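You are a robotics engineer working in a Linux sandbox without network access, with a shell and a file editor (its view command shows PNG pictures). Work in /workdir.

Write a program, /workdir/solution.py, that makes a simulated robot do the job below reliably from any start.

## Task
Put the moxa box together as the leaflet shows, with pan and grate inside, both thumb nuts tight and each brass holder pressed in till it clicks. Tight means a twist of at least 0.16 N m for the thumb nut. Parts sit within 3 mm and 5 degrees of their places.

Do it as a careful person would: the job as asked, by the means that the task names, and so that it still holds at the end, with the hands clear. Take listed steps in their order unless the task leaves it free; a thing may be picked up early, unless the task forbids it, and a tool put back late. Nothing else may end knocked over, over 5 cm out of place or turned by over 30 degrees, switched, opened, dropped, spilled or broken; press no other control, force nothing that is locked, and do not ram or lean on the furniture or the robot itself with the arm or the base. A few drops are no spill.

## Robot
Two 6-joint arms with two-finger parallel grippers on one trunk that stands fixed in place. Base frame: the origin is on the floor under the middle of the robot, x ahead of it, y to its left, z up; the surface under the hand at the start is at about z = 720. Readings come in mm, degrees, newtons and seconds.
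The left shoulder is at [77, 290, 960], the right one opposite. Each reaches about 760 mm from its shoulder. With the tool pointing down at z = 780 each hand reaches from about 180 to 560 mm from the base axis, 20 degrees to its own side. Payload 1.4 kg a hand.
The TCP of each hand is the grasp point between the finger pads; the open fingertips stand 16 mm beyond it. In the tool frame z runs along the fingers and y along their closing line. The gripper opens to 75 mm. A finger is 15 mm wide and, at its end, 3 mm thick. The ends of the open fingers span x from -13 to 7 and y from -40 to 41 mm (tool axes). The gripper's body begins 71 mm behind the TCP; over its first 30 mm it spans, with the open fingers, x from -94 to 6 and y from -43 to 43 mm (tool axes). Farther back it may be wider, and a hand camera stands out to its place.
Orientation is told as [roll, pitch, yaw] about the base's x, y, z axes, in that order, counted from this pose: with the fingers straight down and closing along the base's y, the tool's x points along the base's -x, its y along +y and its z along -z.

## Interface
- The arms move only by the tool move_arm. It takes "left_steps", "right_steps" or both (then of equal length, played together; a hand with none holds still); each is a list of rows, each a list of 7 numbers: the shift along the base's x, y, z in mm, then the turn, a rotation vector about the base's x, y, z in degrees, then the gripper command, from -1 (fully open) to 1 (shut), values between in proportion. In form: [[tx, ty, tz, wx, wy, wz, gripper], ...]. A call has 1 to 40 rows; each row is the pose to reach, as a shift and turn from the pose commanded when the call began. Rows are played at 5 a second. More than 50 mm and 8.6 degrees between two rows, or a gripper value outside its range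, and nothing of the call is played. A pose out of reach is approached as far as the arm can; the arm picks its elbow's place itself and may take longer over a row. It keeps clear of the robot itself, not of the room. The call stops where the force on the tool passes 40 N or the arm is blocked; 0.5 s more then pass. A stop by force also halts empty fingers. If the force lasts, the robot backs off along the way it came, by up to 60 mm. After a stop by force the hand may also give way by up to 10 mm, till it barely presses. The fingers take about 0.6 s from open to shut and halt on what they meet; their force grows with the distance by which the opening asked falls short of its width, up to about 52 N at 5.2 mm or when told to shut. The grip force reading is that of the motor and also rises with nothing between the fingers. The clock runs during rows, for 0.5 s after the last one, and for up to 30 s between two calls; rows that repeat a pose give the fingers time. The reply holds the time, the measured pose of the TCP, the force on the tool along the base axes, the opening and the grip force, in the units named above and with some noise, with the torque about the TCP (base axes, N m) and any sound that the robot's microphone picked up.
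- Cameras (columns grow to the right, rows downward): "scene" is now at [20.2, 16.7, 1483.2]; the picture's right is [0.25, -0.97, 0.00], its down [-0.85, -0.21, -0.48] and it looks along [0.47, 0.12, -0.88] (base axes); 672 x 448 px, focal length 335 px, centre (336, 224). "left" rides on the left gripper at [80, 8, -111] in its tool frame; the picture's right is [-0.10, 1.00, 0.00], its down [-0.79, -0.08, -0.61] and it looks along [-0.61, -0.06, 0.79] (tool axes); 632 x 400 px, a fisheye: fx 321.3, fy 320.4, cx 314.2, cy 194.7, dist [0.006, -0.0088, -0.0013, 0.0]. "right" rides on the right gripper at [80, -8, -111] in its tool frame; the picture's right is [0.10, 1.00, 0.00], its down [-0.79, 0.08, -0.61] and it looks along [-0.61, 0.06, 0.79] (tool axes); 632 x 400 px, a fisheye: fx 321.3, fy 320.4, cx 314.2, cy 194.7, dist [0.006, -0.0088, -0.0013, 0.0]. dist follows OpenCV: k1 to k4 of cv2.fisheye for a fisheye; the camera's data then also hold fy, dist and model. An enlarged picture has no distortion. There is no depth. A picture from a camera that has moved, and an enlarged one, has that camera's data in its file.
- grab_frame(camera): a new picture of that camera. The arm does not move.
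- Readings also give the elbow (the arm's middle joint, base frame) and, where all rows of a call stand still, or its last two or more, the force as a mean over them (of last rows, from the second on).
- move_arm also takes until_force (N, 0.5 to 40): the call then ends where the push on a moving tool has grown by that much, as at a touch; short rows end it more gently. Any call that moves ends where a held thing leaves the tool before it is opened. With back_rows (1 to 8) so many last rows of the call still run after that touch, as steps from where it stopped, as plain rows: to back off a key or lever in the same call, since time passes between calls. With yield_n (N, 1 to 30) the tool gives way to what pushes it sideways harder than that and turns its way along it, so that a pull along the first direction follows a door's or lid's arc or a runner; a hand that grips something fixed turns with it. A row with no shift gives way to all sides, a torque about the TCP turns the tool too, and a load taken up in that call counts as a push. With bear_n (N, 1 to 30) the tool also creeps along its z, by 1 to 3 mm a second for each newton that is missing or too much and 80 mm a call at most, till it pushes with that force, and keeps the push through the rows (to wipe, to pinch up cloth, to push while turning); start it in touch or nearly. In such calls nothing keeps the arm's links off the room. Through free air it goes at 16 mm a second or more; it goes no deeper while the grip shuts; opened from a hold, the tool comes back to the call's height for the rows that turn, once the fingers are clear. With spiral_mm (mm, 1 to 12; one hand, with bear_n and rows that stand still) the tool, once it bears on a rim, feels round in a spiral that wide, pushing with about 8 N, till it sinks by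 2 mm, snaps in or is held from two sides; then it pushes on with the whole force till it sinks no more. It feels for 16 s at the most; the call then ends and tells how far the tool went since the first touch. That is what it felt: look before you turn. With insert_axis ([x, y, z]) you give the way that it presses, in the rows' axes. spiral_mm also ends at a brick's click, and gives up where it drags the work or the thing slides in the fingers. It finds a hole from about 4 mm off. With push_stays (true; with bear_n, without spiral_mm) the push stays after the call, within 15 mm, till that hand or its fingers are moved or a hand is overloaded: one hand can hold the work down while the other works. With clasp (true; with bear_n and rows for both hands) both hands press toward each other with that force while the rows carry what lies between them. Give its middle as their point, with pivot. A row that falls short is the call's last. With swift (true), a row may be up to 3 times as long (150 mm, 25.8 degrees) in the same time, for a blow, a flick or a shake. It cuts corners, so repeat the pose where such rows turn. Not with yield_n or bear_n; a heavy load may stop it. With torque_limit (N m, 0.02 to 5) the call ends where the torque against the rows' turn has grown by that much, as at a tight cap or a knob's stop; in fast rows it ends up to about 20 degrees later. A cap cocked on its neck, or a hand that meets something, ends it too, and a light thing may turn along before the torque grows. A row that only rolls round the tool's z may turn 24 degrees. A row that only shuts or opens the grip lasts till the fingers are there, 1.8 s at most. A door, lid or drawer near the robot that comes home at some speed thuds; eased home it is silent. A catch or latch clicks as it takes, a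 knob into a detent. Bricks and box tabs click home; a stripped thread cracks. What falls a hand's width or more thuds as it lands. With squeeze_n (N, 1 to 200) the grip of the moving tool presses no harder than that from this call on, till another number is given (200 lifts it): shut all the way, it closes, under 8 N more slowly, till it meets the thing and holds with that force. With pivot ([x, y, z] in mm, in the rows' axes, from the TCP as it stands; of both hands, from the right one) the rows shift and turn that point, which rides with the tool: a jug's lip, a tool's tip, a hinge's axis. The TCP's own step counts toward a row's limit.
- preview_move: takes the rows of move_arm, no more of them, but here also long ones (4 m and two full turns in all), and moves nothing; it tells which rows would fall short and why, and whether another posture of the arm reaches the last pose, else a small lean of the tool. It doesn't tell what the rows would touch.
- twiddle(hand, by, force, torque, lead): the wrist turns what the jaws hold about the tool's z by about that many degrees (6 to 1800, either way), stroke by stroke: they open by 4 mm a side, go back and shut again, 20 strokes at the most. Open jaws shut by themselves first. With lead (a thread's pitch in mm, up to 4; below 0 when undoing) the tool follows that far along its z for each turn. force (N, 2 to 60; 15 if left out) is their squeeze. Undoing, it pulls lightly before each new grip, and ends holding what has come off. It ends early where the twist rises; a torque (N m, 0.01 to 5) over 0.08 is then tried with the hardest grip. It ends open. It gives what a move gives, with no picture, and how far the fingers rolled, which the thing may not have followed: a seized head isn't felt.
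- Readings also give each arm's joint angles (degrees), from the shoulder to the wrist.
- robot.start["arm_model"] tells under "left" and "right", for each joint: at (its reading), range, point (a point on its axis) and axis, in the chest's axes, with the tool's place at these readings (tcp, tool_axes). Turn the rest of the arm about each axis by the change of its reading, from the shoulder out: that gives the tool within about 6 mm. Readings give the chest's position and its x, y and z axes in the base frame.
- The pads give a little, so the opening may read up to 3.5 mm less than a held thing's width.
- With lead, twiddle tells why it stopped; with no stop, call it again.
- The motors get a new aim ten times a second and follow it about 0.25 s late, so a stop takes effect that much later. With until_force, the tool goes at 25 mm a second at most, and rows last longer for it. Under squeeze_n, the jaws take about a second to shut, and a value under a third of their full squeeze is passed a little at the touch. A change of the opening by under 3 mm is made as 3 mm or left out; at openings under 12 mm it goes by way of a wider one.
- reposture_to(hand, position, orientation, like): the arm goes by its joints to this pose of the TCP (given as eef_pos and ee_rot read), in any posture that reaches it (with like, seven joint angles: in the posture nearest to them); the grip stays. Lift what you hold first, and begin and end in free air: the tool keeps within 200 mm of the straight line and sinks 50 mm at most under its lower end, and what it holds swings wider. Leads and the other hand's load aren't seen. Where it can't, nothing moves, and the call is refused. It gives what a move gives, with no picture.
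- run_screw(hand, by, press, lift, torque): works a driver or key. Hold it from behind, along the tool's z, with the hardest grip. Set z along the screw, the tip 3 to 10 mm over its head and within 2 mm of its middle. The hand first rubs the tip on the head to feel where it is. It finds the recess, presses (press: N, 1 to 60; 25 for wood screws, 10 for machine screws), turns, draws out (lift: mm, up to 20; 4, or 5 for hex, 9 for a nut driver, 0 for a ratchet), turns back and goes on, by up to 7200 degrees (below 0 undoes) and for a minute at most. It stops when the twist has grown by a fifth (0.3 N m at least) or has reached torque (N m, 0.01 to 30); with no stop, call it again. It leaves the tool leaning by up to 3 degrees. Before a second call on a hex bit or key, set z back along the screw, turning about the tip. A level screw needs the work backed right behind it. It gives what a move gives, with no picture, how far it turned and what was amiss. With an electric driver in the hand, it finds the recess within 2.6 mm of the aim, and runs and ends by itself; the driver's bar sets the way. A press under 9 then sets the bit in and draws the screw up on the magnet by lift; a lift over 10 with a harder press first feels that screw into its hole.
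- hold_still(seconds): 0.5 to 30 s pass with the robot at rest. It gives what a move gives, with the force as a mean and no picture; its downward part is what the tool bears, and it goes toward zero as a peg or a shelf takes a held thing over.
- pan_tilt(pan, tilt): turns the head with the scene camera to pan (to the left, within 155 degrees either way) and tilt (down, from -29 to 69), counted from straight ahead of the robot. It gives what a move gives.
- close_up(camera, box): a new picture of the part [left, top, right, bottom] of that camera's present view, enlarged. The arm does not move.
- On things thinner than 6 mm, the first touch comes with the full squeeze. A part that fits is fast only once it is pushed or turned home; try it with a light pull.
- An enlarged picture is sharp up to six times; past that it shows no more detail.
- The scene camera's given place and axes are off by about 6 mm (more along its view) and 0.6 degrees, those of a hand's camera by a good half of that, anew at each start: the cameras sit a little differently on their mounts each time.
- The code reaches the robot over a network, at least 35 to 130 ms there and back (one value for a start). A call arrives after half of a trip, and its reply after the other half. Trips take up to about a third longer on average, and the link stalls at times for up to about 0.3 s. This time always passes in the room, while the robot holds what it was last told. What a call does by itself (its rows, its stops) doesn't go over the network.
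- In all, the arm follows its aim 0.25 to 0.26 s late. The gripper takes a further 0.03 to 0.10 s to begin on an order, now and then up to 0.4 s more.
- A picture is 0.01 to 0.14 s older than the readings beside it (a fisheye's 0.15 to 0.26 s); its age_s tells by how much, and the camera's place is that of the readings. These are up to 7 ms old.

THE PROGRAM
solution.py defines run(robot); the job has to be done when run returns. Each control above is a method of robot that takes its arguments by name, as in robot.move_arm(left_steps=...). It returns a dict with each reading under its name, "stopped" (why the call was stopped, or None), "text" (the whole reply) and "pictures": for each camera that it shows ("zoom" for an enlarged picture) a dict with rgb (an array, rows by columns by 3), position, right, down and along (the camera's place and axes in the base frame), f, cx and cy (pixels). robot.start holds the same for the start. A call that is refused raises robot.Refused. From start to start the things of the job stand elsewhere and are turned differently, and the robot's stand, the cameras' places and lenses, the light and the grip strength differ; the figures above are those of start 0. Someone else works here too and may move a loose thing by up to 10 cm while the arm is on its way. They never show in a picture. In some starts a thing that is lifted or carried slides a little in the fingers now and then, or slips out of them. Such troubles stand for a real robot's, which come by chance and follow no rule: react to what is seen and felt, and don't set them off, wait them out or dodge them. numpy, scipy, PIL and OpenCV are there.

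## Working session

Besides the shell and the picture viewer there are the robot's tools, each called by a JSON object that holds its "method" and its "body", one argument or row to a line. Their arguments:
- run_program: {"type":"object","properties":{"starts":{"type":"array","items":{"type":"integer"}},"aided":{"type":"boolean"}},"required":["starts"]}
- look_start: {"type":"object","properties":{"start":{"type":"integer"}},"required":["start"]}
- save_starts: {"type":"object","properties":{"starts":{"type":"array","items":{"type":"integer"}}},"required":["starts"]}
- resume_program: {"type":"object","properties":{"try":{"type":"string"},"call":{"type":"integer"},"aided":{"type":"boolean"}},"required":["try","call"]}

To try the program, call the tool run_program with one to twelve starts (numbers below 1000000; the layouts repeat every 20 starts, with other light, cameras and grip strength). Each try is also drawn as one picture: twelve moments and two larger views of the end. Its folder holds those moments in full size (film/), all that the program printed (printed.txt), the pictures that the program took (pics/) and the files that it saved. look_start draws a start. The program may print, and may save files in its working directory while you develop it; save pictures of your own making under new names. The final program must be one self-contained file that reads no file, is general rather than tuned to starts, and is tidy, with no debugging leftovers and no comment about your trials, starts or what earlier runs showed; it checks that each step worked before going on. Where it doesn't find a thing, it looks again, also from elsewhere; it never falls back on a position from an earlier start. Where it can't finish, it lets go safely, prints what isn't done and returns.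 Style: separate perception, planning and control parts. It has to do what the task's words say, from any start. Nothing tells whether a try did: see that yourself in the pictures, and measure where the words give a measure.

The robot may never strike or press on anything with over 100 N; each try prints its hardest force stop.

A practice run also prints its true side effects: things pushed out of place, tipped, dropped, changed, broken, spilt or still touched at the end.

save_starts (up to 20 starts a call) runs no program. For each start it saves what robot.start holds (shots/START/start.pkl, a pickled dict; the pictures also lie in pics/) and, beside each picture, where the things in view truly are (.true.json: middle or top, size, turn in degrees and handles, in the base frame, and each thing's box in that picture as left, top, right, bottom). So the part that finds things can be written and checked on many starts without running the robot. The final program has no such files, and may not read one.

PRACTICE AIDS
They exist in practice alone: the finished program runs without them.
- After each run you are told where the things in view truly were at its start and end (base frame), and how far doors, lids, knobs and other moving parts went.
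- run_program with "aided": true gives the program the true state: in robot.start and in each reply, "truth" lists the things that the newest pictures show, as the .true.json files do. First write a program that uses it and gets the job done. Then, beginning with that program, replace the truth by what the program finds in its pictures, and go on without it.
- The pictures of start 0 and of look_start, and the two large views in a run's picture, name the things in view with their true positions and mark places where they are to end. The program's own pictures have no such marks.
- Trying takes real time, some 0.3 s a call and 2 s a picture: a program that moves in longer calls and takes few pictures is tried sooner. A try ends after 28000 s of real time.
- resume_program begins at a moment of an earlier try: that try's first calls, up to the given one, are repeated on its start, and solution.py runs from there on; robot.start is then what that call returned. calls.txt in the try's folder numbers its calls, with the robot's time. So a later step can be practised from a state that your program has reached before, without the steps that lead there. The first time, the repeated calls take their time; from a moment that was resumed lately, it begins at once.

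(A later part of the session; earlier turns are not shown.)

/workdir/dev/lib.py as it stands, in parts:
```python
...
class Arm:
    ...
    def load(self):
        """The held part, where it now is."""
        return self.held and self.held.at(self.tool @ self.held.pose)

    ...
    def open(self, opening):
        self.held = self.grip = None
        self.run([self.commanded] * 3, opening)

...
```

```bash
cd /workdir && cat src/60_control.py src/65_skills.py src/70_job.py dev/harness.py
```

```text
# ======================================================================================
# Control: one arm
# ======================================================================================

class Mishap(Exception):
    """A step didn't work; the job looks again and goes on from what it then finds."""


class Arm:
    """Moves an arm to true poses, allowing for its soft, sticky joints."""
    DITHER = rad([1.0, 0, 0, 0, 1, 1])      # frees the joints that a descent doesn't move
    PECK = [(12, 1), (12, -1), (10, 0.8), (8, -0.6), (6, 0.5), (4, -0.3), (2, 0.1), (0, 0)]

    def __init__(self, robot, side):
        self.robot, self.side, self.linkage = robot, side, Linkage(side)
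        self.read(robot.start)
        self.commanded, self.opening = self.joints, self.width
        self.lag = np.zeros(6)      # the command less the reading, at the end of a descent
        self.grip = self.held = None        # how it holds a part, and that part in the tool's axes
        self.model = Calibration(self.linkage,
                                 inv(self.linkage.tool(self.joints)) @ View(robot.start["pictures"][side]).given)
        self.camera = HandCamera(robot, self)

    def read(self, reply):
        R = Rotation.from_euler("xyz", reply[self.side + "_ee_rot"], degrees=True).as_matrix() @ DOWN
        self.joints = self.linkage.solve(pose(R, reply[self.side + "_eef_pos"]))
        self.width, self.reply = reply[self.side + "_width"], reply

    @property
    def tool(self):
        return self.model.tool(self.joints)

    @property
    def load(self):
        """The held part, where it now is."""
        return self.held and self.held.at(self.tool @ self.held.pose)

    def play(self, path, opening=None, **options):
        """Commands rows of joints. Returns why the robot stopped them, or None."""
        self.opening = self.opening if opening is None else min(opening, OPEN)
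        for first in range(0, len(path), 40):
            origin, chunk = self.linkage.tool(self.commanded), path[first:first + 40]
            steps = [step_between(origin, self.linkage.tool(q), origin[:3, 3]) for q in chunk]
            rows = [[*map(float, np.r_[step[:3], deg(step[3:]), 1 - 2 * self.opening / OPEN])] for step in steps]
            self.read(self.robot.move_arm(**{self.side + "_steps": rows}, **options))
            stopped = self.reply["stopped"] or ("out of reach" if "out of reach" in self.reply["text"] else None)
            self.commanded = self.joints if stopped else chunk[-1]
            if stopped:
                return stopped
        return None

    def run(self, path, opening=None, **options):
        """Plays rows that nothing should stop."""
        stopped = self.play(path, opening, **options)
        if stopped:
            raise Mishap(f"the {self.side} arm was stopped: {stopped}")

    def through(self, corners, speed=1.0):
        """Rows from the present command through these joints."""
        corners = [self.commanded, *corners]
        return [q for a, b in zip(corners, corners[1:]) if norm(b - a) > 1e-4 for q in ramp(self, a, b, speed)]

    def command(self, T):
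        """The command that brings the tool down to a true pose."""
        q = self.model.joints(T)
        if q is None:
            raise Mishap(f"a pose is out of the {self.side} arm's reach")
        return q + self.lag

    def travel(self, T, bodies, opening=None):
        """Goes to a pose by a clear path, and comes to rest."""
        width = max(self.width, opening or 0)
        path = self.through(route(self, self.command(T) - self.lag, width, bodies))
        self.run([*path, *[path[-1] if path else self.commanded] * 2], opening)

    def rise(self, by):
        """Goes straight up from where the tool is, slowly at first."""
        start, height = self.joints, self.tool[2, 3]
        kept = (self.commanded - start) * (self.DITHER > 0)
        steps = [step for step in (0, 3, 7, 12, 18, 26, 36, 48, 63, 80, 100) if step < by - 2]
        path = [lifted(self, start, height + step) + kept for step in (*steps, by, by)]
        self.run(self.through(path[:1])[:-1] + path)

    def settle(self, T, point, tolerance=0.6, tries=4):
        """Comes down on a pose from just above it, till a point that rides with the tool is true."""
        for _ in range(tries):
            path = [self.command(shifted(T, UP * height)) + share * self.DITHER for height, share in self.PECK]
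            self.run(self.through(path[:1], 0.5)[:-1] + path)
            error = step_between(self.tool, T, point)
            self.lag = self.lag + 0.8 * (self.command(T) - self.lag - self.joints)
            if max(norm(error[:2]), abs(error[2]) / 2, 60 * norm(error[3:])) < tolerance:
                break
        return error

    def descend(self, T, depth, step=3.0):
        """Rows that go straight down from a pose."""
        count = int(np.ceil(depth / step))
        return [self.command(shifted(T, -UP * depth * (k + 1) / count)) for k in range(count)]

    def pushing(self, q, point, wrench):
        """The command that makes the tool push and twist (N, N mm) at a point, where it is held at q."""
        return q + self.linkage.jacobian(q, point).T @ wrench / self.linkage.STIFFNESS

    def shut(self, squeeze):
        self.run([self.commanded] * (3 if squeeze > 100 else 7), 0.0, squeeze_n=squeeze)

    def open(self, opening):
        self.held = self.grip = None
        self.run([self.commanded] * 3, opening)

    def close_on(self, shape, grip, hold):
        """Notes a part that lay at hold (tool axes) before the pads took it into their middle."""
        axis = hold[:3, 2]
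        on_pads = hold[:3, 3] + axis * (((0, 0, 9) - hold[:3, 3]) @ axis)
        hold = shifted(turned(hold, rot_between(axis, unit(axis * [1, 0, 1])), on_pads), -on_pads * [0, 1, 0])
        self.grip, self.held = replace(grip, hold=hold), Body(shape, hold)
        self.check_grip()

    def hold(self, part):
        """Notes where the held part was seen."""
        self.held = part.at(inv(self.tool) @ part.pose)
        self.grip = replace(self.grip, hold=self.held.pose)

    def check_grip(self):
        if not -4.5 < self.width - self.grip.handle.width < 2.5:
            raise Mishap(f"the {self.held.shape.name} isn't in the fingers as it should be")


# ======================================================================================
# Control: taking, setting down and seating parts
# ======================================================================================

def look(scene, arm):
    """Takes a picture with a hand's camera, and learns from it where the hand is."""
    whole = arm.camera.frame()
    arm.camera.learn_pose([whole], scene, arm.load)
    return whole


def take(scene, way):
    """Picks a part up as planned, after a close look at it."""
    arm, grip, width = way.arm, way.grip, way.pick.width
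    clear = tips_clear(way.pick.tool, way.part)
    arm.travel(shifted(way.pick.tool, UP * (clear + 28)), scene.bodies(), width)
    part = find_again(scene, arm.camera, look(scene, arm), way.part)
    scene.loose.remove(way.part)
    if not part:
        raise Mishap(f"the {way.part.shape.name} isn't where it was")
    T = grip.tool(part, grip.spin_of(part, way.pick.tool))
    scene.loose.append(part)
    change = step_between(way.pick.tool, T, T[:3, 3])
    if norm(change[:3]) > 12 or norm(change[3:]) > rad(15) or hand_gaps(T, width, scene.bodies()).min() < 0:
        raise Mishap(f"the {part.shape.name} lies otherwise than it seemed")
    above = shifted(T, UP * clear)
    arm.settle(above, above[:3, 3], 1.0, 3)
    arm.run([*arm.descend(above, clear, 4), arm.command(T)])
    if norm(arm.tool[:3, 3] - T[:3, 3]) > 4:
        raise Mishap(f"the fingers met something beside the {part.shape.name}")
    hold = inv(arm.tool) @ part.pose
    scene.loose.remove(part)
    arm.shut(grip.handle.squeeze)
    arm.close_on(part.shape, grip, hold)
    arm.rise(45)
    arm.check_grip()


def carry(scene, arm, goal, near, rise):
    """Brings the held part to some height over a pose, with the hand as near to a pose as may be."""
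    T = arm.grip.tool(goal, arm.grip.spin_of(goal, near) if goal.shape.round else 0)
    arm.travel(shifted(T, UP * rise), scene.bodies())
    arm.check_grip()


def measure_held(scene, arm, *with_it):
    """Looks how the part sits in the hand; returns the views, which show the other bodies too."""
    whole = look(scene, arm)
    part = see_held(scene, arm.camera, [whole], 4)
    if part:
        arm.hold(part)
    views = close_views(arm.camera, whole, arm.load, *with_it)
    part = see_held(scene, arm.camera, views, 2)
    if not part:
        raise Mishap(f"the {arm.held.shape.name} doesn't show in the hand")
    arm.hold(part)
    return views


def aim(scene, arm, seat, near):
    """The tool's pose at which the held part is in its seat."""
    goal = scene.goal(seat)
    if arm.grip.handle.flipped:
        goal = goal.at(goal.pose @ end_over_end(goal.shape))
    spin = arm.grip.spin_of(goal, near)
    return arm.grip.tool(goal, spin if goal.shape.round else np.pi * round(spin / np.pi))


FEELS = [(0, 0), (1.5, 0), (-1.5, 0), (0, 1.5), (0, -1.5), (3, 0), (-3, 0), (1.5, 1.5), (-1.5, -1.5), (1.5, -1.5),
         (-1.5, 1.5)]


def enter(scene, arm, seat, near):
    """Brings the held part down into the mouth of its seat; returns the tool's pose with the part home."""
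    home = aim(scene, arm, seat, near)
    arm.travel(shifted(home, UP * seat.hover), scene.bodies())
    arm.check_grip()
    views = measure_held(scene, arm, scene.goal(seat))
    scene.refit_host(seat, views, arm.load) if False else None
    home = aim(scene, arm, seat, near)
    ahead = rot_z(heading(home[:3, 2]))
    for offset in FEELS:
        T = shifted(home, ahead @ [*offset, 0])
        above = shifted(T, UP * (seat.depth + 4))
        arm.settle(above, apply(above, arm.held.pose[:3, 3]))
        arm.run(arm.descend(above, 13, 2))
        if arm.tool[2, 3] < home[2, 3] + seat.depth - 5:
            return T
    raise Mishap(f"the {seat.shape.name} doesn't go in")


def lower(arm, home, force=3.0):
    """Goes on down till the held part is home; returns by how much it stays short."""
    left = arm.tool[2, 3] - home[2, 3]
    arm.run(arm.descend(shifted(home, UP * left), max(left, 0) + 3))
    return arm.tool[2, 3] - home[2, 3]


def let_go(arm, rise):
    """Eases the arm, opens the fingers a little and goes straight up."""
    opening = arm.grip.handle.width + 2 * RELEASE_GAP
    arm.run(arm.through([arm.joints]))
    arm.open(opening)
    arm.rise(rise)


def set_down(scene, way):
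    """Sets the held part down on the board."""
    arm = way.arm
    planned = way.part.at(way.drop.tool @ way.grip.hold)
    arm.travel(shifted(way.drop.tool, UP * 30), scene.bodies())
    arm.check_grip()
    measure_held(scene, arm)
    lowest = apply(way.drop.tool, arm.held.skin)[:, 2].min()
    T = shifted(way.drop.tool, UP * (planned.skin[:, 2].min() - lowest))
    above = shifted(T, UP * 6)
    arm.settle(above, above[:3, 3], 2.0, 2)
    lower(arm, T)
    let_go(arm, tips_clear(T, planned) + 25)


# ======================================================================================
# The job
# ======================================================================================

class Job:
    def __init__(self, robot):
        self.robot = robot
        self.arms = [Arm(robot, side) for side in ("left", "right")]
        self.head = HeadCamera(robot, self.arms)
        self.scene = None

    def park(self):
        for arm in self.arms:
            T = parking(self.scene.pose[1, 3] if self.scene else 120.0, arm.side)
            if norm(arm.tool[:3, 3] - T[:3, 3]) > 40:
                arm.travel(T, self.scene.bodies() if self.scene else [])

    def get_bearings(self):
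        """Finds the board, and where the cameras and hands truly are."""
        self.park()
        self.robot.pan_tilt(pan=9, tilt=57)
        board = find_board(self.head.frame())
        self.scene = Scene(board)
        self.park()
        self.robot.pan_tilt(pan=float(0.8 * deg(heading(board[:3, 3] - [0, 20, 0]))), tilt=57)
        self.head.learn_pose(self.scene)
        survey(self.scene, self.head)
        for arm in self.arms:
            for y, azimuth, lean, opening in ((130, 40, 30, 45), (40, 10, 15, 23)):
                side = arm.linkage.outward
                at = (410, board[1, 3] + side * y - 130 * (side < 0), 930)
                arm.travel(pose(aimed(rad(-side * azimuth), rad(lean)), at), self.scene.bodies(), opening)
                whole = arm.camera.frame()
                arm.camera.learn_mount(whole)
                arm.camera.learn_pose([arm.camera.placed(whole)], self.scene)
            self.park()

    def fill(self, seat):
        survey(self.scene, self.head)
        way = next_transfer(self.scene, self.arms, seat)
        take(self.scene, way)
        arm = way.arm
        if way.seat:
            home = enter(self.scene, arm, way.seat, way.drop.tool)
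            short = lower(arm, home)
            print("short", short)
            let_go(arm, 60)
            seat.part = self.scene.goal(seat)
        else:
            set_down(self.scene, way)
        self.park()
"""dev only: logging, overlays, checkpoints"""
import sys,os,time,pickle,io,traceback; sys.path.insert(0,'/workdir/dev')
import lib
from util import *
class Spy:
    def __init__(s,robot,n0=0):
        s.r=robot;s.n=n0;s.start=robot.start;s.Refused=robot.Refused;s.truth=[];s.t=robot.start.get('time',0);s.log=open('calls.log','w')
    def __getattr__(s,name):
        f=getattr(s.r,name)
        def g(**k):
            r=f(**k);s.n+=1;s.t=r.get('time',s.t)
            if r.get('truth'): s.truth=r['truth']['things'] if isinstance(r['truth'],dict) else r['truth']
            h='left' if 'left_steps' in k else 'right' if 'right_steps' in k else None
            if h:
                txt=[l for l in r['text'].split('\n') if l.strip() and not l.startswith(('left_','right_','time','chest','head pan','left joints','right joints'))]
                print(s.n,f't{s.t:.1f}',h,len(k[h+'_steps']),{a:b for a,b in k.items() if 'steps' not in a},r[h+'_eef_pos'],r[h+'_ee_rot'],'F',r[h+'_contact_force'],'M',r[h+'_wrist_torque'],'w',r[h+'_width'],r[h+'_finger_force'],r['stopped'] or '',*txt,file=s.log,flush=True)
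            else: print(s.n,name,k,file=s.log,flush=True)
            return r
        return g
SPY=None;JOB=None;K=[0]
def say(*a):
    print(f'[{SPY.n} t{SPY.t:.0f}]',*a,flush=True);print('#',*a,file=SPY.log,flush=True)
def true_err(b):
    key=b.shape.name.split()[-1];tr=SPY.truth
    bd=[t for t in tr if t['name'].endswith('board')]
    if bd: JOB.y0=bd[0]['centre'][1]
    c=[t for t in tr if t['name'].split()[-1]==key]
    if not c or not hasattr(JOB,'y0'): return '?'
    W=pose(at=(488,JOB.y0,720))@inv(JOB.scene.pose);p=apply(W,b.middle);t=min(c,key=lambda t:norm(p-t['centre']))
    return f"err{(p-t['centre']).round(1)} tilt {deg(b.tilt):.1f}/{t['tilt']} yaw {deg(heading((W@b.pose)[:3,0]))-90:.1f}/{t['yaw']}"
def snap(view,bodies,others,tag):
    K[0]+=1;os.makedirs('ov',exist_ok=True)
    draw(view,bodies,others,k=1 if not view.fisheye else 2,name=f'ov/{SPY.n:04d}_{K[0]}_{tag}.jpg')
def wrap_(obj,name,after):
    f=getattr(obj,name);f=getattr(f,'orig',f)
    def g(*a,**k):
        r=f(*a,**k);after(r,*a,**k);return r
    g.orig=f;setattr(obj,name,g)
LAST={}
def install():
    def fb(r,views,body,others,*a,**k): LAST.update(fit=r,views=views,body=body,others=others)
    wrap_(lib,'fit_body',fb)
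    def shown(tag):
        def after(r,*a,**k):
            f=LAST['fit'];b=LAST['body'].at(f.pose);d=step_between(LAST['body'].pose,f.pose,b.middle)
            say(tag,b.shape.name,'OK' if r else 'FAIL',f'm{f.match:.2f} n{f.count:.0f} moved',d[:3].round(1),deg(d[3:]).round(1),true_err(b))
            snap(LAST['views'][0],[b],LAST['others'],tag)
        return after
    wrap_(lib,'find_again',shown('find'));wrap_(lib,'see_held',shown('held'))
    wrap_(lib.Arm,'settle',lambda r,arm,*a,**k:say('settle',r[:3].round(1),deg(r[3:]).round(1),'lag',deg(arm.lag).round(1)))
    wrap_(lib.HandCamera,'learn_pose',lambda r,cam,views,scene,held=None:(say('pose',r,'rest',cam.model.state[22:25].round(1),deg(cam.model.state[25:]).round(2)),r or snap(views[0],scene.fixtures,scene.bodies(*scene.fixtures),'pose')))
    from u14 import show
    wrap_(lib,'next_transfer',lambda r,*a:say('PLAN',show(r) if r else None))
NAMES={id(v):k for k,v in vars(lib).items() if isinstance(v,(lib.Shape,))}
class P(pickle.Pickler):
    def persistent_id(s,o): return 'robot' if o is SPY else NAMES.get(id(o))
class U(pickle.Unpickler):
    def persistent_load(s,k): return SPY if k=='robot' else getattr(lib,k)
def save(tag,*extra):
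    for a in JOB.arms: a.reply={k:v for k,v in a.reply.items() if k!='pictures'}
    P(open(f'ck_{SPY.n}_{tag}.pkl','wb')).dump((JOB,SPY.n,extra));say('CHECKPOINT',tag)
def begin(robot,ck=None):
    global SPY,JOB
    SPY=Spy(robot);install()
    if ck: JOB,SPY.n,extra=U(open('/workdir/runs/'+ck,'rb')).load();return JOB,extra
    JOB=lib.Job(SPY);return JOB,()
```

```bash
cd /workdir && cat dev/u16.py dev/u17.py dev/u18.py dev/u14.py; cat solution.py; ls runs/011_start1 runs/013_start1
```

```text
from util import *
D=np.load('/tmp/D.npy')
im=np.full((900,1800,3),255,np.uint8)
for d in D[np.argsort(D[:,0])]:
    c=(0,0,255) if d[0] else (0,160,0);p=d[3:6]
    cv2.circle(im,(int(50+p[0]*1.5),int(900-(p[2]-650)*1.7)),3,c,-1)
    if p[2]<930: cv2.circle(im,(int(950+p[0]*1.5),int(900-(p[1]+150)*1.2)),3,c,-1)
for r in range(0,500,50): cv2.putText(im,str(r),(int(50+r*1.5),890),0,.4,0);cv2.putText(im,str(r),(950+int(r*1.5),890),0,.4,0)
for z in range(700,1200,50): cv2.putText(im,str(z),(0,int(900-(z-650)*1.7)),0,.4,0)
for z in range(-100,600,50): cv2.putText(im,str(z),(900,int(900-(z+150)*1.2)),0,.4,0)
cv2.imwrite('v/a.png',im)
from util import *
import glob,re
o=sum((pickle.load(open(f,'rb')) for f in glob.glob('runs/014*/prev.pkl')),[])
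C,Rr=hand_balls(75);C,Rr=np.r_[C[:-25:6],C[-34:]],np.r_[Rr[:-25:6],Rr[-34:]]
P=[];bad=[];Q=[]
for side,q0,q,txt in o:
    L=Linkage(side)
    P.append(np.array([apply(L.tool(q0+t*(q-q0)),C)*[1,L.outward,1] for t in(.6,.8,.9,1)]));bad.append('body' in txt);Q.append(q*[L.outward,1,1,1,L.outward,L.outward])
P=np.array(P);bad=np.array(bad);Q=deg(Q)
def dist(x1,y1,z0,z1,rb=45):
    p=Prism(Rect(2*x1,2*y1),z0,z1,WHITE);c=Prism(Disc(2*rb,60,300),z0,1000,WHITE)
    return (np.minimum(p.distance(P),c.distance(P))-Rr).min((1,2))
from scipy.optimize import minimize
def loss(v):
    d=dist(*v[:5]);return np.mean(np.logaddexp(0,np.where(bad,d-v[5],v[5]-d)/4).clip(0,4))
r=minimize(loss,[150,420,790,840,45,8],method='Nelder-Mead',options=dict(maxfev=500,initial_simplex=np.r_[[[0]*6],np.eye(6)*15]+[150,420,790,840,45,8]));print(r.x,r.fun)
d=dist(*r.x[:5]);print('bad',np.sort(d[bad]).round()[-40:]);print('good',np.sort(d[~bad]).round()[:70])
for i in np.flatnonzero(bad&(d>r.x[5]+6)): print(d[i].round(),Q[i].round(),o[i][3][:110])
v=View(loadpic('start0/pics/000_scene.png'));print(v.on_level([(124,292),(83,400),(560,388)],r.x[3]))
from util import *
import glob
L=Linkage('left')
for f in sorted(glob.glob('runs/015*/set.pkl')):
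    o=pickle.load(open(f,'rb'))
    for p in range(3):
        print(f,p,'up',deg([x for x in o if x[0]==p][0][3]))
        for s in 'ABCDE':
            x=[x for x in o if x[0]==p and x[1]==s];e=np.array([y[4] for y in x]);J=L.jacobian(x[0][2],L.tool(x[0][2])[:3,3]);c=e@J.T
            d=np.array([y[5]-y[4] for y in x if y[5] is not None])@J.T
            print(' ',s,'mean',deg(e.mean(0)),'sd',deg(e.std(0)),'xyz sd',c.std(0)[:3],'drift',d.mean(0)[:3].round(1))
from fake import *
class PArm:
    def __init__(s,side): s.side=side;s.linkage=Linkage(side);s.model=Calibration(s.linkage,np.eye(4));s.held=None
SH={'pan':PAN,'grate':GRATE,'lid':LID,'nut':NUT,'holder':HOLDER,'stick':STICK}
def truth_scene(n,rng):
    th={}
    for c in ('scene','left','right'):
        for t in json.load(open(f'shots/{n}/pics/000_{c}.true.json'))['things']: th[(t['name'],*t['centre'])]=t
    th=list(th.values());y0=[t for t in th if 'board' in t['name']][0]['centre'][1];sc=Scene(pose(at=(488,y0,720)))
    for t in th:
        s=SH.get(t['name'].split()[-1])
        if not s: continue
        R=rot_z(rad(t['yaw']+90)) if s in PLATES else rot_z(np.pi if s is NUT else rng.uniform(0,6.28))@rot_y(rad(t['tilt']))
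        b=Body(s,pose(R,np.array(t['centre'])-R@s.middle));sc.loose.append(b if s is STICK else rested(sc,b))
    return sc
def show(w):
    f=lambda T:f"az{deg(heading(-T[:3,0]+T[:3,2]*T[2,0]*0)):.0f} ln{deg(angle_between(T[:3,2],-UP))*np.sign(-T[2,0]):.0f}"
    return f"{w.arm.side[0]} {w.part.shape.name[-6:]} {w.part.middle[:2].round()} t{deg(w.part.tilt):.0f} g{w.grip.cost:.1f} pick {f(w.pick.tool)} c{w.pick.cost:.1f}+{w.pick.crowding:.1f} -> {'seat' if w.seat else 'board'} {f(w.drop.tool)} c{w.drop.cost:.1f}+{w.drop.crowding:.1f} bend{deg(w.arm.linkage.solve(w.drop.tool)[2]-Linkage.KINK):.0f}"
if __name__=='__main__':
  arms=[PArm('left'),PArm('right')]
  for n in sys.argv[1:]:
    sc=truth_scene(n,np.random.default_rng(int(n)));print('start',n,sc.pose[1,3],len(sc.loose))
    for seat in sc.seats:
        for k in range(5):
            t=time.time();w=next_transfer(sc,arms,seat)
            if not w: print('  NONE',seat.shape.name);break
            print(f'  {time.time()-t:.1f}s',show(w));sc.loose.remove(w.part)
            if w.seat is seat: break
            b=w.part.at(w.drop.tool@w.grip.hold)
            if not w.seat and b.shape.round:
                R=rot_z(heading(b.axis))@rot_y(0 if b.tilt<.6 else rad(81) if b.tilt<2.2 else np.pi);b=rested(sc,b.at(pose(R,b.middle-R@b.shape.middle)))
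            sc.loose.append(b)
        seat.part=sc.goal(seat)
import sys; sys.path.insert(0,'/workdir/dev')
from util import *
def run(robot):
    a=Arm(robot,'left');r=Arm(robot,'right');r.travel(parking(120,'right'),[]);out=[];rng=np.random.default_rng(0);L=a.linkage
    for p,(at,az,ln) in enumerate([((565,150,900),0,25),((600,110,910),-15,50),((400,60,880),-40,25)]):
        T=pose(aimed(rad(az),rad(ln)),at);a.travel(T,[])
        for s in 'ABCDE':
            for k in range(7):
                G=shifted(T,rng.uniform(-2,2,3));q=L.solve(G);up=(L.solve(shifted(G,UP*12))-q);sg=np.where(up<0,-1,1);m=np.array([0,1,1,1,0,0])
                H=np.array([1,1,.83,.67,.5,.33,.17,0]);D=np.array([1,-1,.8,-.6,.5,-.3,.1,0])
                big=m*sg*np.maximum(abs(up),rad(1.3))
                if s=='A': path=[q+h*up+d*rad(1)*(1-m) for h,d in zip(H,D)]
                if s=='B': path=[q+h*up+d*rad([1,0,1,1,1,1]) for h,d in zip(H,D)]
                if s=='C': path=[q+h*big+d*rad(1)*(1-m) for h,d in zip(H,D)]
                if s=='D': path=[q+h*(big+rad(1.3)*(1-m)) for h in H]
                if s=='E': path=[q+h*(big+rad(1.3)*(1-m)) for h in (1,1,.8,.6,.45,.33,.24,.16,.1,.05,.02,0)]
                a.run(path);e1=a.joints-q;q2=L.solve(shifted(G,-UP*12))
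                if k%3==0: a.run([q+t*(q2-q) for t in np.arange(1,7)/6])
                out.append((p,s,q,up,e1,a.joints-q2 if k%3==0 else None))
    pickle.dump(out,open('set.pkl','wb'))
runs/011_start1:
calls.log
calls.txt
ck_124_lid.pkl
ck_44_bearings.pkl
ck_71_pan.pkl
ck_97_grate.pkl
film
film.png
ov
pics
printed.txt
solution.py

runs/013_start1:
calls.log
calls.txt
film
film.png
ov
pics
printed.txt
solution.py
```

View /workdir/start0/pics/000_scene.png

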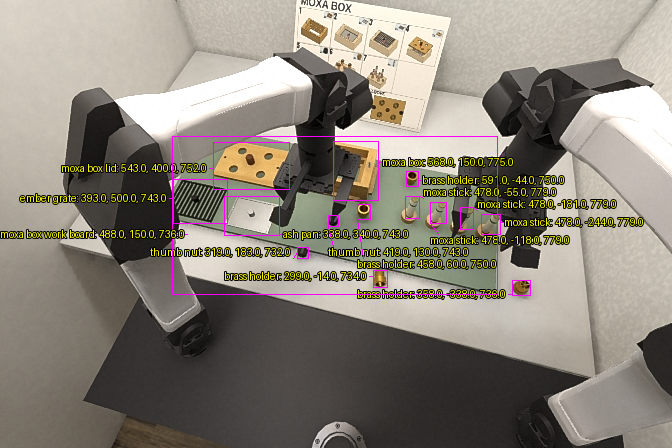

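```bash
cd /workdir && cat runs/013_start1/solution.py; cat runs/011_start1/solution.py; cat runs/011_start1/printed.txt | cut -c1-220; cat tools/ed.py tools/build.py; cat dev/util.py
```

```text
import sys; sys.path.insert(0,'/workdir/dev')
import harness as H, lib
from util import *
def run(robot):
    job,_=H.begin(robot,'011_start1/ck_124_lid.pkl');sc=job.scene;seat=sc.seats[3]
    for k in range(3):
        try:
            survey(sc,job.head);way=next_transfer(sc,job.arms,seat);take(sc,way);break
        except Mishap as e: H.say(e);return
    arm=way.arm
    st=seat_stops(sc,arm,arm.grip,seat,SPINS);goal=sc.goal(seat)
    H.say({round(deg(heading(s.tool[:3,2]))):(round(s.cost,1),round(s.crowding,1)) for s in st.values()})
    near=turned(way.drop.tool,rot_z(rad(35)),goal.middle)
    home=aim(sc,arm,seat,near);arm.travel(shifted(home,UP*seat.hover),sc.bodies())
    measure_held(sc,arm,goal);home=aim(sc,arm,seat,near)
    above=shifted(home,UP*16)
    for k in range(3): arm.settle(above,goal.middle+UP*7,tries=1)
    H.save('above',home)
    def rep(tag):
        p=arm.load.pose[:3,3]-goal.pose[:3,3];H.say(tag,p.round(1),'az',deg(heading(arm.tool[:3,2])).round(1),arm.reply['left_contact_force'],arm.reply['left_wrist_torque'],arm.width)
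    def pic(tag):
        v=arm.camera.zoom(arm.camera.frame(),goal.skin,3);H.snap(v,[goal],sc.bodies(),tag)
        H.say([(t['centre'],t['yaw'],t['tilt']) for t in H.SPY.truth if 'nut' in t['name'] and t['centre'][2]>790])
    rep('above')
    arm.run(arm.descend(above,10,2));rep('10')
    arm.run(arm.descend(shifted(above,-UP*10),10,2));rep('20');pic('down')
    h=arm.tool[2,3]-home[2,3];held=arm.held;grip=arm.grip
    def at(a,h,F): 
        q=arm.model.joints(turned(shifted(home,UP*h),rot_z(rad(a)),goal.middle));return arm.pushing(q,goal.middle,np.r_[0,0,-F,0,0,0])
    for k in range(8):
        arm.run(arm.through([at(0,h,2)]));rep('push')
        arm.play([at(a,h,2) for a in np.linspace(0,-70,11)]);rep('turned');h=arm.tool[2,3]-home[2,3]
        arm.run(arm.through([at(-70,h,0)]));arm.open(36);arm.held=held;arm.grip=grip
        arm.run([at(a,h,0) for a in np.linspace(-70,0,11)]+[at(0,h,0)]);rep('back');pic('back')
        arm.shut(200);rep('shut')
    print(' '*1400)
import sys; sys.path.insert(0,'/workdir/dev')
import harness as H, lib
def run(robot):
    job,_=H.begin(robot)
    job.get_bearings();H.save('bearings')
    for seat in job.scene.seats[:3]:
        for k in range(3):
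            try:
                job.fill(seat);H.save(seat.shape.name);break
            except lib.Mishap as e:
                H.say('MISHAP',e)
                if any(a.held for a in job.arms): return
                job.park()
    print(' '*1400)
[33 t22] pose True rest [-0. -0. -0.] [ 0.   -0.02  0.01]
[36 t25] pose True rest [-0.3 -0.1  0.1] [0.17 0.02 0.04]
[40 t33] pose True rest [-0. -0. -0.] [ 0.02 -0.02 -0.01]
[43 t36] pose True rest [-0.  -0.1  0.1] [-0.12 -0.   -0.12]
[44 t40] CHECKPOINT bearings
[51 t40] PLAN l pan [378. 341.] t1 g0.2 pick az0 ln19 c0.0+0.7 -> seat az-0 ln20 c0.0+0.4 bend54
[53 t46] pose True rest [-0.2  0.2  0.3] [-0.02  0.06 -0.03]
[54 t46] find pan OK m0.93 n193 moved [ 0.  0. -0.] [-0. -0. -0.] err[ 0.4  0.9 -1. ] tilt 0.1/0 yaw -90.1/-90.0
[56 t52] settle [ 0.7  0.2 -0.6] [-0.2  0.  -0. ] lag [ 0.   0.3 -0.   0.1 -0.   0.1]
[61 t61] pose True rest [-0.3  0.3  0. ] [ 0.1   0.05 -0.13]
[61 t61] held pan OK m0.90 n150 moved [-0.4 -0.1  1.9] [-0.1 -0.3 -0.2] err[ 0.8  0.3 -0.2] tilt 0.8/1 yaw -90.6/-90.0
[61 t61] held pan OK m0.90 n150 moved [-0. -0.  0.] [ 0.  0. -0.] err[ 0.8  0.3 -0.2] tilt 0.8/1 yaw -90.6/-90.0
[65 t72] settle [ 0.1  0.6 -0.5] [ 0.  -0.2 -0.1] lag [-0.   0.3 -0.3 -0.1  0.1  0.2]
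short -0.022844084667099196
[71 t86] CHECKPOINT pan
[78 t86] PLAN l grate [383. 501.] t0 g0.3 pick az-0 ln20 c0.0+0.7 -> seat az-0 ln20 c0.0+0.5 bend53
[80 t91] pose True rest [-0.2  0.2  0.1] [-0.16 -0.08  0.05]
[80 t91] find grate OK m0.77 n130 moved [ 0.1  0.  -0.2] [-0.  -0.1 -0. ] err[ 0.7  1.  -1.8] tilt 0.1/0 yaw -90.1/-90.0
[82 t96] settle [0.7 0.4 0. ] [-0.  -0.1  0.1] lag [ 0.1  0.3 -0.   0.  -0.   0. ]
[87 t107] pose True rest [-0.2 -0.7  0.1] [ 0.09  0.07 -0.23]
[87 t107] held grate OK m0.76 n184 moved [-0.2 -0.1  1.6] [-0.1 -0.   0.1] err[ 0.4 -0.1 -0.7] tilt 0.7/1 yaw -90.5/-90.0
[87 t107] held grate OK m0.76 n184 moved [-0.  0.  0.] [-0.  0.  0.] err[ 0.4 -0.1 -0.7] tilt 0.7/1 yaw -90.5/-90.0
[91 t117] settle [ 1.8  0.9 -0.3] [-0.  -0.1  0.1] lag [ 0.1  0.3 -0.8  0.  -0.   0. ]
short -0.04667279182456241
[97 t131] CHECKPOINT grate
[104 t131] PLAN l lid [533. 401.] t0 g0.0 pick az-0 ln25 c0.0+0.3 -> seat az-0 ln25 c0.0+0.5 bend60
[106 t137] pose True rest [-0.3  0.   0.2] [0.05 0.07 0.09]
[106 t137] find lid OK m0.82 n275 moved [-0. -0. -0.] [ 0. -0.  0.] err[0.4 0.3 0. ] tilt 0.2/0 yaw -90.0/-90.0
[109 t145] settle [ 0.6 -0.4  0.8] [-0.1 -0.4 -0.1] lag [ 0.1  0.3  0.  -0.2 -0.1  0. ]
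[114 t155] pose True rest [-0.5 -0.6 -0.1] [ 0.09  0.11 -0.21]
[114 t155] held lid OK m0.83 n380 moved [-0.4 -0.1  0.5] [-0.1 -0.3  0.1] err[-0.3  0.6  0.5] tilt 1.0/1 yaw -90.7/-91.0
[114 t155] held lid OK m0.82 n380 moved [ 0. -0. -0.] [-0. -0. -0.] err[-0.3  0.6  0.5] tilt 1.0/1 yaw -90.7/-91.0
[118 t165] settle [-1.4 -0.8  0.7] [ 0.   0.2 -0.1] lag [-0.1 -0.3 -0.3 -0.3  0.1 -0.1]
short 0.32217529524245947
[124 t179] CHECKPOINT lid
                                                                                                                                                                                                                            
def sub(f,*pairs):
    f='/workdir/'+f;s=open(f).read()
    for a,b in zip(pairs[::2],pairs[1::2]):
        assert s.count(a)==1,(f,a,s.count(a));s=s.replace(a,b)
    open(f,'w').write(s)
def cut(f,start,end,new):
    f='/workdir/'+f;s=open(f).read();assert s.count(start)==1,(start,s.count(start));a=s.index(start);b=s.index(end,a+1) if end else len(s)
    open(f,'w').write(s[:a]+new+s[b:])
import glob,sys
out=sys.argv[1] if len(sys.argv)>1 else '/workdir/dev/lib.py'
open(out,'w').write(''.join(open(f).read() for f in sorted(glob.glob('/workdir/src/*.py'))).rstrip()+'\n')
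import sys,json,pickle,time; sys.path.insert(0,'/workdir/dev')
import lib
from lib import *
np.set_printoptions(precision=2,suppress=True,linewidth=170)
def draw(view,bodies,others=(),k=2,crop=None,name=None,spacing=5):
    e=Edges(view,3,*expected_edges(view,bodies,list(others),spacing))
    im=cv2.resize(view.rgb.clip(0,255).astype(np.uint8)[:,:,::-1],None,fx=k,fy=k,interpolation=cv2.INTER_CUBIC)
    cs,_=cv2.findContours(cv2.resize(view.hidden,None,fx=k,fy=k,interpolation=cv2.INTER_NEAREST),cv2.RETR_LIST,cv2.CHAIN_APPROX_NONE)
    cv2.drawContours(im,cs,-1,(255,0,255),1)
    for p,m in zip(e.pixels,e.match(np.zeros(len(e)),max(1,.4*view.scale(bodies[0].middle))) if len(e) else []):
        cv2.circle(im,tuple(np.rint(((p+.5)*k-.5)*16).astype(int)),16,(255,60,0) if m>0.4 else (0,0,255),-1,cv2.LINE_AA,4)
    if crop is not None: im=im[int(crop[1]*k):int(crop[3]*k),int(crop[0]*k):int(crop[2]*k)]
    if name: cv2.imwrite(name,im)
    return im
def tile(ims,cols,name):
    h=max(i.shape[0] for i in ims);w=max(i.shape[1] for i in ims)
    M=np.zeros((h*((len(ims)+cols-1)//cols),w*cols,3),np.uint8)
    for k,i in enumerate(ims): M[k//cols*h:k//cols*h+i.shape[0],k%cols*w:k%cols*w+i.shape[1]]=i
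    cv2.imwrite(name,M)
def loadpic(path):
    d=json.load(open(path.replace('.png','.json')));d['rgb']=cv2.imread(path)[:,:,::-1];return d
def fixtures(y0):
    return [Body(lib.BOARD,pose(at=(488,y0,720))),Body(lib.BOX,pose(at=(568,y0,734))),Body(lib.CLEATS,pose(at=(568,y0,734)))]+[Body(lib.STAND,pose(at=(478,y0-205-63*i,734))) for i in range(4)]
def homes(y0):
    return [Body(lib.LID,pose(at=(543,y0+250,734))),Body(lib.PAN,pose(at=(388,y0+190,734))),Body(lib.GRATE,pose(at=(393,y0+350,734)))]+[Body(lib.STICK,pose(at=(478,y0-205-63*i,734))) for i in range(4)]
def table(y0=0): return Body(lib.BOOTH,pose(at=(488,150,720)))
FING=np.array([(x,t,z) for x,ts,z in [(9,(-2,5),18),(-7,(-2,5),18),(9,(-2,24),-48),(9,(-2,25),-71),(-88,(-2,22),-46),(-88,(-2,22),-71)] for t in ts],float)
def hidehand(v,T,w):
    for s in (-1,1): v.hide(apply(T,(FING+[0,w/2,0])*[1,s,1]))
    v.hide(apply(T,[(x,y,z) for x in (-94,8) for y in (-52,0,52) for z in (-56,-101)]))
    if v.fisheye:
        yy,xx=np.mgrid[:400,:632];v.hidden[np.hypot(xx-314,yy-195)>335]=1
```

```bash
cd /workdir && cat runs/011_start1/calls.log | cut -c1-200 | sed -n 60,170p; python3 - <<'E'
import json
d=json.load(open('shots/1/pics/000_scene.true.json'))
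print(json.dumps(d)[:2500])
E
```

```text
# pose True rest [-0.2  0.2  0.3] [-0.02  0.06 -0.03]
54 close_up {'camera': 'left', 'box': [158, 0, 450, 292]}
# find pan OK m0.93 n193 moved [ 0.  0. -0.] [-0. -0. -0.] err[ 0.4  0.9 -1. ] tilt 0.1/0 yaw -90.1/-90.0
55 t49.1 left 9 {} [387.3, 339.9, 772.3] [-0.5, -20.3, -0.6] F [1.1, 0.9, 1.0] M [0.02, 0.03, 0.0] w 28.0 0.0 
56 t51.5 left 9 {} [384.6, 339.5, 771.6] [-0.2, -19.9, -0.7] F [0.4, -0.5, -0.6] M [0.01, 0.03, -0.01] w 28.0 0.1 
# settle [ 0.7  0.2 -0.6] [-0.2  0.  -0. ] lag [ 0.   0.3 -0.   0.1 -0.   0.1]
57 t53.1 left 5 {} [384.6, 339.6, 755.4] [-0.2, -19.9, -0.8] F [-0.2, 0.2, 0.5] M [0.01, 0.02, 0.0] w 28.0 0.0 
58 t54.5 left 3 {'squeeze_n': 200} [384.2, 340.1, 755.0] [-0.3, -19.6, -0.7] F [0.2, -0.2, 0.3] M [0.01, -0.07, 0.07] w 14.6 51.0 
59 t57.1 left 10 {} [381.9, 339.2, 797.7] [-0.4, -18.8, -0.7] F [0.8, -0.1, -1.0] M [-0.01, 0.0, -0.02] w 14.6 50.3 
60 t61.3 left 15 {} [559.4, 149.1, 822.0] [-0.6, -18.6, -0.8] F [-0.9, 0.0, 0.1] M [0.01, -0.03, -0.03] w 14.6 51.2 
61 grab_frame {'camera': 'left'}
# pose True rest [-0.3  0.3  0. ] [ 0.1   0.05 -0.13]
# held pan OK m0.90 n150 moved [-0.4 -0.1  1.9] [-0.1 -0.3 -0.2] err[ 0.8  0.3 -0.2] tilt 0.8/1 yaw -90.6/-90.0
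# held pan OK m0.90 n150 moved [-0. -0.  0.] [ 0.  0. -0.] err[ 0.8  0.3 -0.2] tilt 0.8/1 yaw -90.6/-90.0
62 t64.4 left 10 {} [560.5, 149.0, 785.4] [-0.6, -18.8, -0.4] F [-0.6, 0.0, 0.3] M [0.0, -0.01, 0.02] w 14.6 51.3 
63 t66.8 left 9 {} [564.4, 149.1, 789.2] [-0.7, -19.4, 0.1] F [0.0, -0.4, 0.4] M [-0.01, -0.02, 0.02] w 14.6 51.4 
64 t69.3 left 9 {} [563.0, 149.0, 786.9] [-0.7, -19.5, -0.4] F [1.5, -0.1, -0.1] M [0.03, 0.01, -0.01] w 14.6 50.7 
65 t71.7 left 9 {} [563.5, 148.0, 788.5] [-0.7, -19.2, -0.1] F [3.7, -0.9, -0.2] M [0.01, 0.03, -0.01] w 14.6 51.1 
# settle [ 0.1  0.6 -0.5] [ 0.  -0.2 -0.1] lag [-0.   0.3 -0.3 -0.1  0.1  0.2]
66 t73.7 left 7 {} [563.1, 148.3, 773.8] [-0.6, -19.4, -0.2] F [0.6, 0.4, 0.2] M [0.0, 0.02, 0.03] w 14.6 51.2 
67 t75.3 left 5 {} [564.2, 147.9, 763.8] [-0.7, -19.5, -0.2] F [0.7, 0.4, 2.0] M [-0.08, 0.12, -0.01] w 14.6 51.0 
68 t76.3 left 2 {} [563.9, 147.4, 764.2] [-0.7, -19.5, -0.2] F [-0.4, 0.0, 0.2] M [-0.06, 0.0, 0.0] w 14.6 51.2 
69 t77.8 left 3 {} [564.0, 147.6, 764.2] [-0.7, -19.5, -0.2] F [0.6, 0.3, 0.3] M [0.01, -0.02, -0.02] w 24.6 0.0 
70 t80.5 left 11 {} [562.3, 148.4, 818.7] [-0.5, -19.0, -0.2] F [0.0, 0.1, -0.4] M [0.0, 0.0, -0.04] w 24.6 0.1 
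71 t85.5 left 20 {} [240.6, 479.0, 1033.6] [-0.2, -10.2, 19.7] F [0.5, 0.1, -0.1] M [0.02, 0.04, 0.01] w 24.6 0.1 
# CHECKPOINT pan
72 grab_frame {'camera': 'scene'}
73 close_up {'camera': 'scene', 'box': [71, 128, 295, 277]}
74 close_up {'camera': 'scene', 'box': [71, 249, 295, 398]}
75 close_up {'camera': 'scene', 'box': [212, 128, 436, 277]}
76 close_up {'camera': 'scene', 'box': [212, 249, 436, 398]}
77 close_up {'camera': 'scene', 'box': [354, 128, 578, 277]}
78 close_up {'camera': 'scene', 'box': [354, 249, 578, 398]}
# PLAN l grate [383. 501.] t0 g0.3 pick az-0 ln20 c0.0+0.7 -> seat az-0 ln20 c0.0+0.5 bend53
79 t90.8 left 12 {} [388.9, 504.3, 803.7] [-0.1, -20.0, -0.1] F [-0.8, 0.4, 0.7] M [-0.02, 0.01, 0.01] w 27.7 0.2 
80 grab_frame {'camera': 'left'}
# pose True rest [-0.2  0.2  0.1] [-0.16 -0.08  0.05]
# find grate OK m0.77 n130 moved [ 0.1  0.  -0.2] [-0.  -0.1 -0. ] err[ 0.7  1.  -1.8] tilt 0.1/0 yaw -90.1/-90.0
81 t93.5 left 9 {} [393.0, 504.2, 773.2] [0.7, -20.2, -1.1] F [0.5, -0.1, -0.7] M [-0.04, 0.04, 0.0] w 27.7 0.2 
82 t96.0 left 9 {} [389.3, 502.1, 772.1] [0.3, -19.8, -0.9] F [-2.0, -0.9, 0.0] M [0.02, -0.01, -0.01] w 27.7 0.1 
# settle [0.7 0.4 0. ] [-0.  -0.1  0.1] lag [ 0.1  0.3 -0.   0.  -0.   0. ]
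83 t97.6 left 5 {} [391.0, 503.4, 758.9] [0.4, -19.9, -0.9] F [0.5, 1.0, 0.2] M [-0.03, -0.02, -0.02] w 27.7 0.1 
84 t99.0 left 3 {'squeeze_n': 200} [390.5, 503.9, 758.0] [0.5, -20.1, -1.0] F [-0.2, 0.9, 2.5] M [-0.12, 0.01, -0.03] w 14.6 50.9 
85 t101.6 left 10 {} [387.8, 501.5, 798.0] [-0.1, -19.3, -0.7] F [-0.2, -0.1, -0.2] M [-0.01, 0.01, -0.01] w 14.6 51.4 
86 t107.0 left 20 {} [561.8, 147.8, 832.8] [-0.6, -18.9, -0.8] F [0.1, -0.2, -0.9] M [0.01, -0.01, -0.02] w 14.6 51.1 
87 grab_frame {'camera': 'left'}
# pose True rest [-0.2 -0.7  0.1] [ 0.09  0.07 -0.23]
# held grate OK m0.76 n184 moved [-0.2 -0.1  1.6] [-0.1 -0.   0.1] err[ 0.4 -0.1 -0.7] tilt 0.7/1 yaw -90.5/-90.0
# held grate OK m0.76 n184 moved [-0.  0.  0.] [-0.  0.  0.] err[ 0.4 -0.1 -0.7] tilt 0.7/1 yaw -90.5/-90.0
88 t109.9 left 9 {} [563.8, 150.5, 819.9] [-0.6, -19.3, -0.3] F [2.9, -1.1, -0.9] M [0.0, 0.01, 0.02] w 14.6 50.8 
89 t112.3 left 9 {} [565.2, 150.7, 822.7] [-0.5, -19.5, -0.4] F [-1.1, -0.1, -0.4] M [0.01, 0.01, 0.0] w 14.6 51.5 
90 t114.7 left 9 {} [564.2, 150.2, 820.3] [-0.5, -19.4, -0.3] F [1.6, -0.4, -0.4] M [0.0, 0.0, -0.04] w 14.6 50.5 
91 t117.1 left 9 {} [563.5, 149.0, 822.7] [-0.6, -19.5, -0.4] F [-4.2, 1.5, -1.0] M [0.01, 0.0, 0.01] w 14.6 51.1 
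# settle [ 1.8  0.9 -0.3] [-0.  -0.1  0.1] lag [ 0.1  0.3 -0.8  0.  -0.   0. ]
92 t119.1 left 7 {} [567.1, 149.7, 809.9] [-0.6, -19.7, -0.4] F [0.6, -0.6, -0.1] M [0.02, 0.03, 0.0] w 14.6 50.9 
93 t121.5 left 9 {} [567.1, 149.5, 786.2] [-0.7, -19.8, -0.4] F [-0.7, 0.4, 0.9] M [-0.07, 0.08, -0.03] w 14.6 50.7 
94 t122.5 left 2 {} [566.8, 147.8, 786.9] [-0.7, -20.0, -0.5] F [5.1, -0.7, -0.2] M [-0.04, 0.08, -0.02] w 14.6 51.2 
95 t123.7 left 3 {} [566.7, 148.7, 786.1] [-0.7, -19.9, -0.5] F [0.7, 0.5, -0.2] M [0.02, -0.03, 0.0] w 23.8 0.1 
96 t126.5 left 11 {} [565.1, 150.7, 840.8] [-0.6, -19.5, -0.5] F [-0.6, -0.3, -0.3] M [0.02, -0.03, 0.0] w 23.8 0.0 
97 t131.2 left 20 {} [240.5, 478.4, 1032.6] [0.2, -10.3, 19.5] F [1.0, 0.9, -0.1] M [0.05, 0.01, 0.0] w 23.8 0.1 
# CHECKPOINT grate
98 grab_frame {'camera': 'scene'}
99 close_up {'camera': 'scene', 'box': [71, 128, 295, 277]}
100 close_up {'camera': 'scene', 'box': [71, 249, 295, 398]}
101 close_up {'camera': 'scene', 'box': [212, 128, 436, 277]}
102 close_up {'camera': 'scene', 'box': [212, 249, 436, 398]}
103 close_up {'camera': 'scene', 'box': [354, 128, 578, 277]}
104 close_up {'camera': 'scene', 'box': [354, 249, 578, 398]}
# PLAN l lid [533. 401.] t0 g0.0 pick az-0 ln25 c0.0+0.3 -> seat az-0 ln25 c0.0+0.5 bend60
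105 t137.0 left 15 {} [538.5, 402.4, 820.9] [0.0, -25.0, -0.3] F [-0.5, -0.2, -0.2] M [0.01, 0.0, -0.02] w 33.6 0.1 
106 grab_frame {'camera': 'left'}
# pose True rest [-0.3  0.   0.2] [0.05 0.07 0.09]
# find lid OK m0.82 n275 moved [-0. -0. -0.] [ 0. -0.  0.] err[0.4 0.3 0. ] tilt 0.2/0 yaw -90.0/-90.0
107 t140.0 left 9 {} [544.0, 401.9, 795.5] [-0.2, -26.1, -0.7] F [-0.8, 0.0, 1.0] M [0.02, 0.01, -0.02] w 33.6 0.0 
108 t142.4 left 9 {} [540.2, 401.2, 792.2] [0.1, -25.5, -0.9] F [-2.2, -0.2, -0.4] M [0.04, -0.03, -0.01] w 33.6 0.1 
109 t144.8 left 9 {} [538.7, 401.1, 790.2] [0.0, -24.8, -0.7] F [-0.2, 0.1, 0.3] M [0.02, 0.0, -0.02] w 33.6 0.0 
# settle [ 0.6 -0.4  0.8] [-0.1 -0.4 -0.1] lag [ 0.1  0.3  0.  -0.2 -0.1  0. ]
110 t147.0 left 8 {} [538.9, 400.2, 767.5] [-0.2, -25.4, -0.8] F [-0.1, 0.0, 1.1] M [0.01, 0.02, 0.01] w 33.6 0.0 
111 t148.4 left 3 {'squeeze_n': 200} [538.7, 401.0, 767.3] [0.0, -25.3, -0.9] F [-0.5, 0.4, 0.5] M [0.02, -0.02, -0.01] w 21.0 50.8 
112 t151.0 left 10 {} [532.6, 401.1, 803.3] [-0.6, -23.8, -0.5] F [1.0, -0.1, -1.8] M [0.02, 0.03, 0.03] w 21.0 51.0 
113 t155.0 left 14 {} [559.9, 147.6, 861.2] [-0.8, -23.6, -0.9] F [0.4, -0.1, -1.5] M [0.0, 0.01, 0.02] w 21.0 50.9 
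114 grab_frame {'camera': 'left'}
# pose True rest [-0.5 -0.6 -0.1] [ 0.09  0.11 -0.21]
# held lid OK m0.83 n380 moved [-0.4 -0.1  0.5] [-0.1 -0.3  0.1] err[-0.3  0.6  0.5] tilt 1.0/1 yaw -90.7/-91.0
# held lid OK m0.82 n380 moved [ 0. -0. -0.] [-0. -0. -0.] err[-0.3  0.6  0.5] tilt 1.0/1 yaw -90.7/-91.0
115 t157.9 left 9 {} [561.6, 150.3, 849.6] [-0.7, -23.8, -0.4] F [-1.8, 0.6, -0.7] M [0.0, 0.0, 0.0] w 21.0 51.0 
116 t160.3 left 9 {} [562.1, 149.3, 849.5] [-0.6, -24.1, -0.4] F [1.6, -0.4, -1.0] M [0.01, 0.04, 0.01] w 21.0 51.2 
117 t162.7 left 9 {} [563.3, 151.0, 853.1] [-0.5, -24.5, -0.3] F [-0.2, -0.2, -0.3] M [0.01, -0.02, 0.0] w 21.0 51.2 
118 t165.1 left 9 {} [565.2, 150.7, 852.9] [-0.7, -24.8, -0.2] F [0.0, -0.9, -1.9] M [-0.01, 0.01, 0.0] w 21.0 50.9 
# settle [-1.4 -0.8  0.7] [ 0.   0.2 -0.1] lag [-0.1 -0.3 -0.3 -0.3  0.1 -0.1]
119 t167.1 left 7 {} [562.4, 149.6, 840.6] [-0.7, -24.4, -0.3] F [-0.5, -0.5, -1.3] M [-0.01, 0.01, -0.05] w 21.0 51.3 
120 t168.9 left 6 {} [563.5, 149.4, 827.8] [-0.7, -24.6, -0.3] F [0.0, 0.1, -1.1] M [0.0, 0.0, 0.0] w 21.0 50.8 
121 t169.9 left 2 {} [564.2, 151.0, 828.0] [-0.8, -24.8, -0.1] F [3.8, -1.7, 0.0] M [0.12, 0.04, 0.04] w 21.0 50.7 
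122 t171.4 left 3 {} [563.7, 149.8, 827.4] [-0.8, -24.7, -0.2] F [0.4, 0.0, -0.5] M [-0.02, -0.01, 0.0] w 30.0 0.1 
123 t174.2 left 11 {} [563.0, 150.2, 882.4] [-0.6, -24.1, -0.3] F [-0.2, -0.2, -0.3] M [0.01, -0.04, 0.02] w 30.0 0.2 
124 t178.7 left 19 {} [242.5, 475.8, 1033.4] [0.1, -10.4, 19.6] F [1.4, 1.1, 1.4] M [0.0, -0.04, 0.04] w 30.0 0.1 
# CHECKPOINT lid
{"time_s": 0.0, "things": [{"name": "ash pan", "centre": [388.0, 340.0, 743.0], "size": [118.0, 90.0, 18.0], "yaw": -90.0, "tilt": 0, "foot_top_z": [734.0, 752.0], "box": [201, 213, 256, 251]}, {"name": "ember grate", "centre": [393.0, 500.0, 743.0], "size": [134.0, 106.0, 18.0], "yaw": -90.0, "tilt": 0, "foot_top_z": [734.0, 752.0], "box": [136, 200, 202, 243]}, {"name": "moxa box lid", "centre": [543.0, 400.0, 752.0], "size": [180.0, 128.0, 36.0], "yaw": -90.0, "tilt": 0, "foot_top_z": [734.0, 770.0], "box": [186, 157, 256, 203]}, {"name": "moxa stick", "centre": [478.0, -55.0, 779.0], "size": [18.0, 18.0, 90.0], "yaw": -90.0, "tilt": 0, "foot_top_z": [734.0, 824.0], "box": [387, 202, 399, 224]}, {"name": "moxa stick", "centre": [478.0, -118.0, 779.0], "size": [18.0, 18.0, 90.0], "yaw": -90.0, "tilt": 0, "foot_top_z": [734.0, 824.0], "box": [412, 205, 426, 228]}, {"name": "moxa stick", "centre": [478.0, -181.0, 779.0], "size": [18.0, 18.0, 90.0], "yaw": -90.0, "tilt": 0, "foot_top_z": [734.0, 824.0], "box": [441, 210, 448, 231]}, {"name": "moxa stick", "centre": [478.0, -244.0, 779.0], "size": [18.0, 18.0, 90.0], "yaw": -90.0, "tilt": 0, "foot_top_z": [734.0, 824.0]}, {"name": "thumb nut", "centre": [309.0, 262.0, 729.0], "size": [25.0, 25.0, 18.0], "yaw": -103.0, "tilt": 0, "foot_top_z": [720.0, 738.0], "box": [245, 260, 257, 273]}, {"name": "thumb nut", "centre": [440.0, 154.0, 743.0], "size": [25.0, 25.0,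 18.0], "yaw": 19.0, "tilt": 0, "foot_top_z": [734.0, 752.0], "box": [301, 218, 306, 229]}, {"name": "brass holder", "centre": [297.0, 36.0, 734.0], "size": [31.0, 31.0, 32.0], "yaw": -64.0, "tilt": 81, "foot_top_z": [711.0, 756.0], "box": [336, 277, 350, 294]}, {"name": "brass holder", "centre": [575.0, 27.0, 750.0], "size": [31.0, 31.0, 32.0], "yaw": -11.0, "tilt": 0, "foot_top_z": [734.0, 766.0], "box": [357, 177, 369, 192]}, {"name": "brass holder", "centre": [575.0, -164.0, 750.0], "size": [31.0, 31.0, 32.0], "yaw": -95.0, "tilt": 0, "foot_top_z": [734.0, 766.0]}, {"name": "brass holder", "centre": [343.0, -309.0, 734.0], "size": [31.0, 31.0, 32.0], "yaw": 145.0, "tilt": 81, "foot_top_z": [711.0, 756.0], "box": [487, 283, 505, 299]}, {"name": "moxa box work board", "centre": [488.0, 150.0, 736.0], "size": [860.0, 320.0, 32.0], "yaw": -90.0, "tilt": 0, "foot_top_z": [720.0, 752.0], "box": [132, 150, 482, 296]}, {"name": "moxa box", "centre": [568.0, 150.0, 775.0], "size": [180.0, 128.0, 82.0], "yaw": -90.0, "tilt": 0, "foot_top_z": [734.0, 816.0],
```

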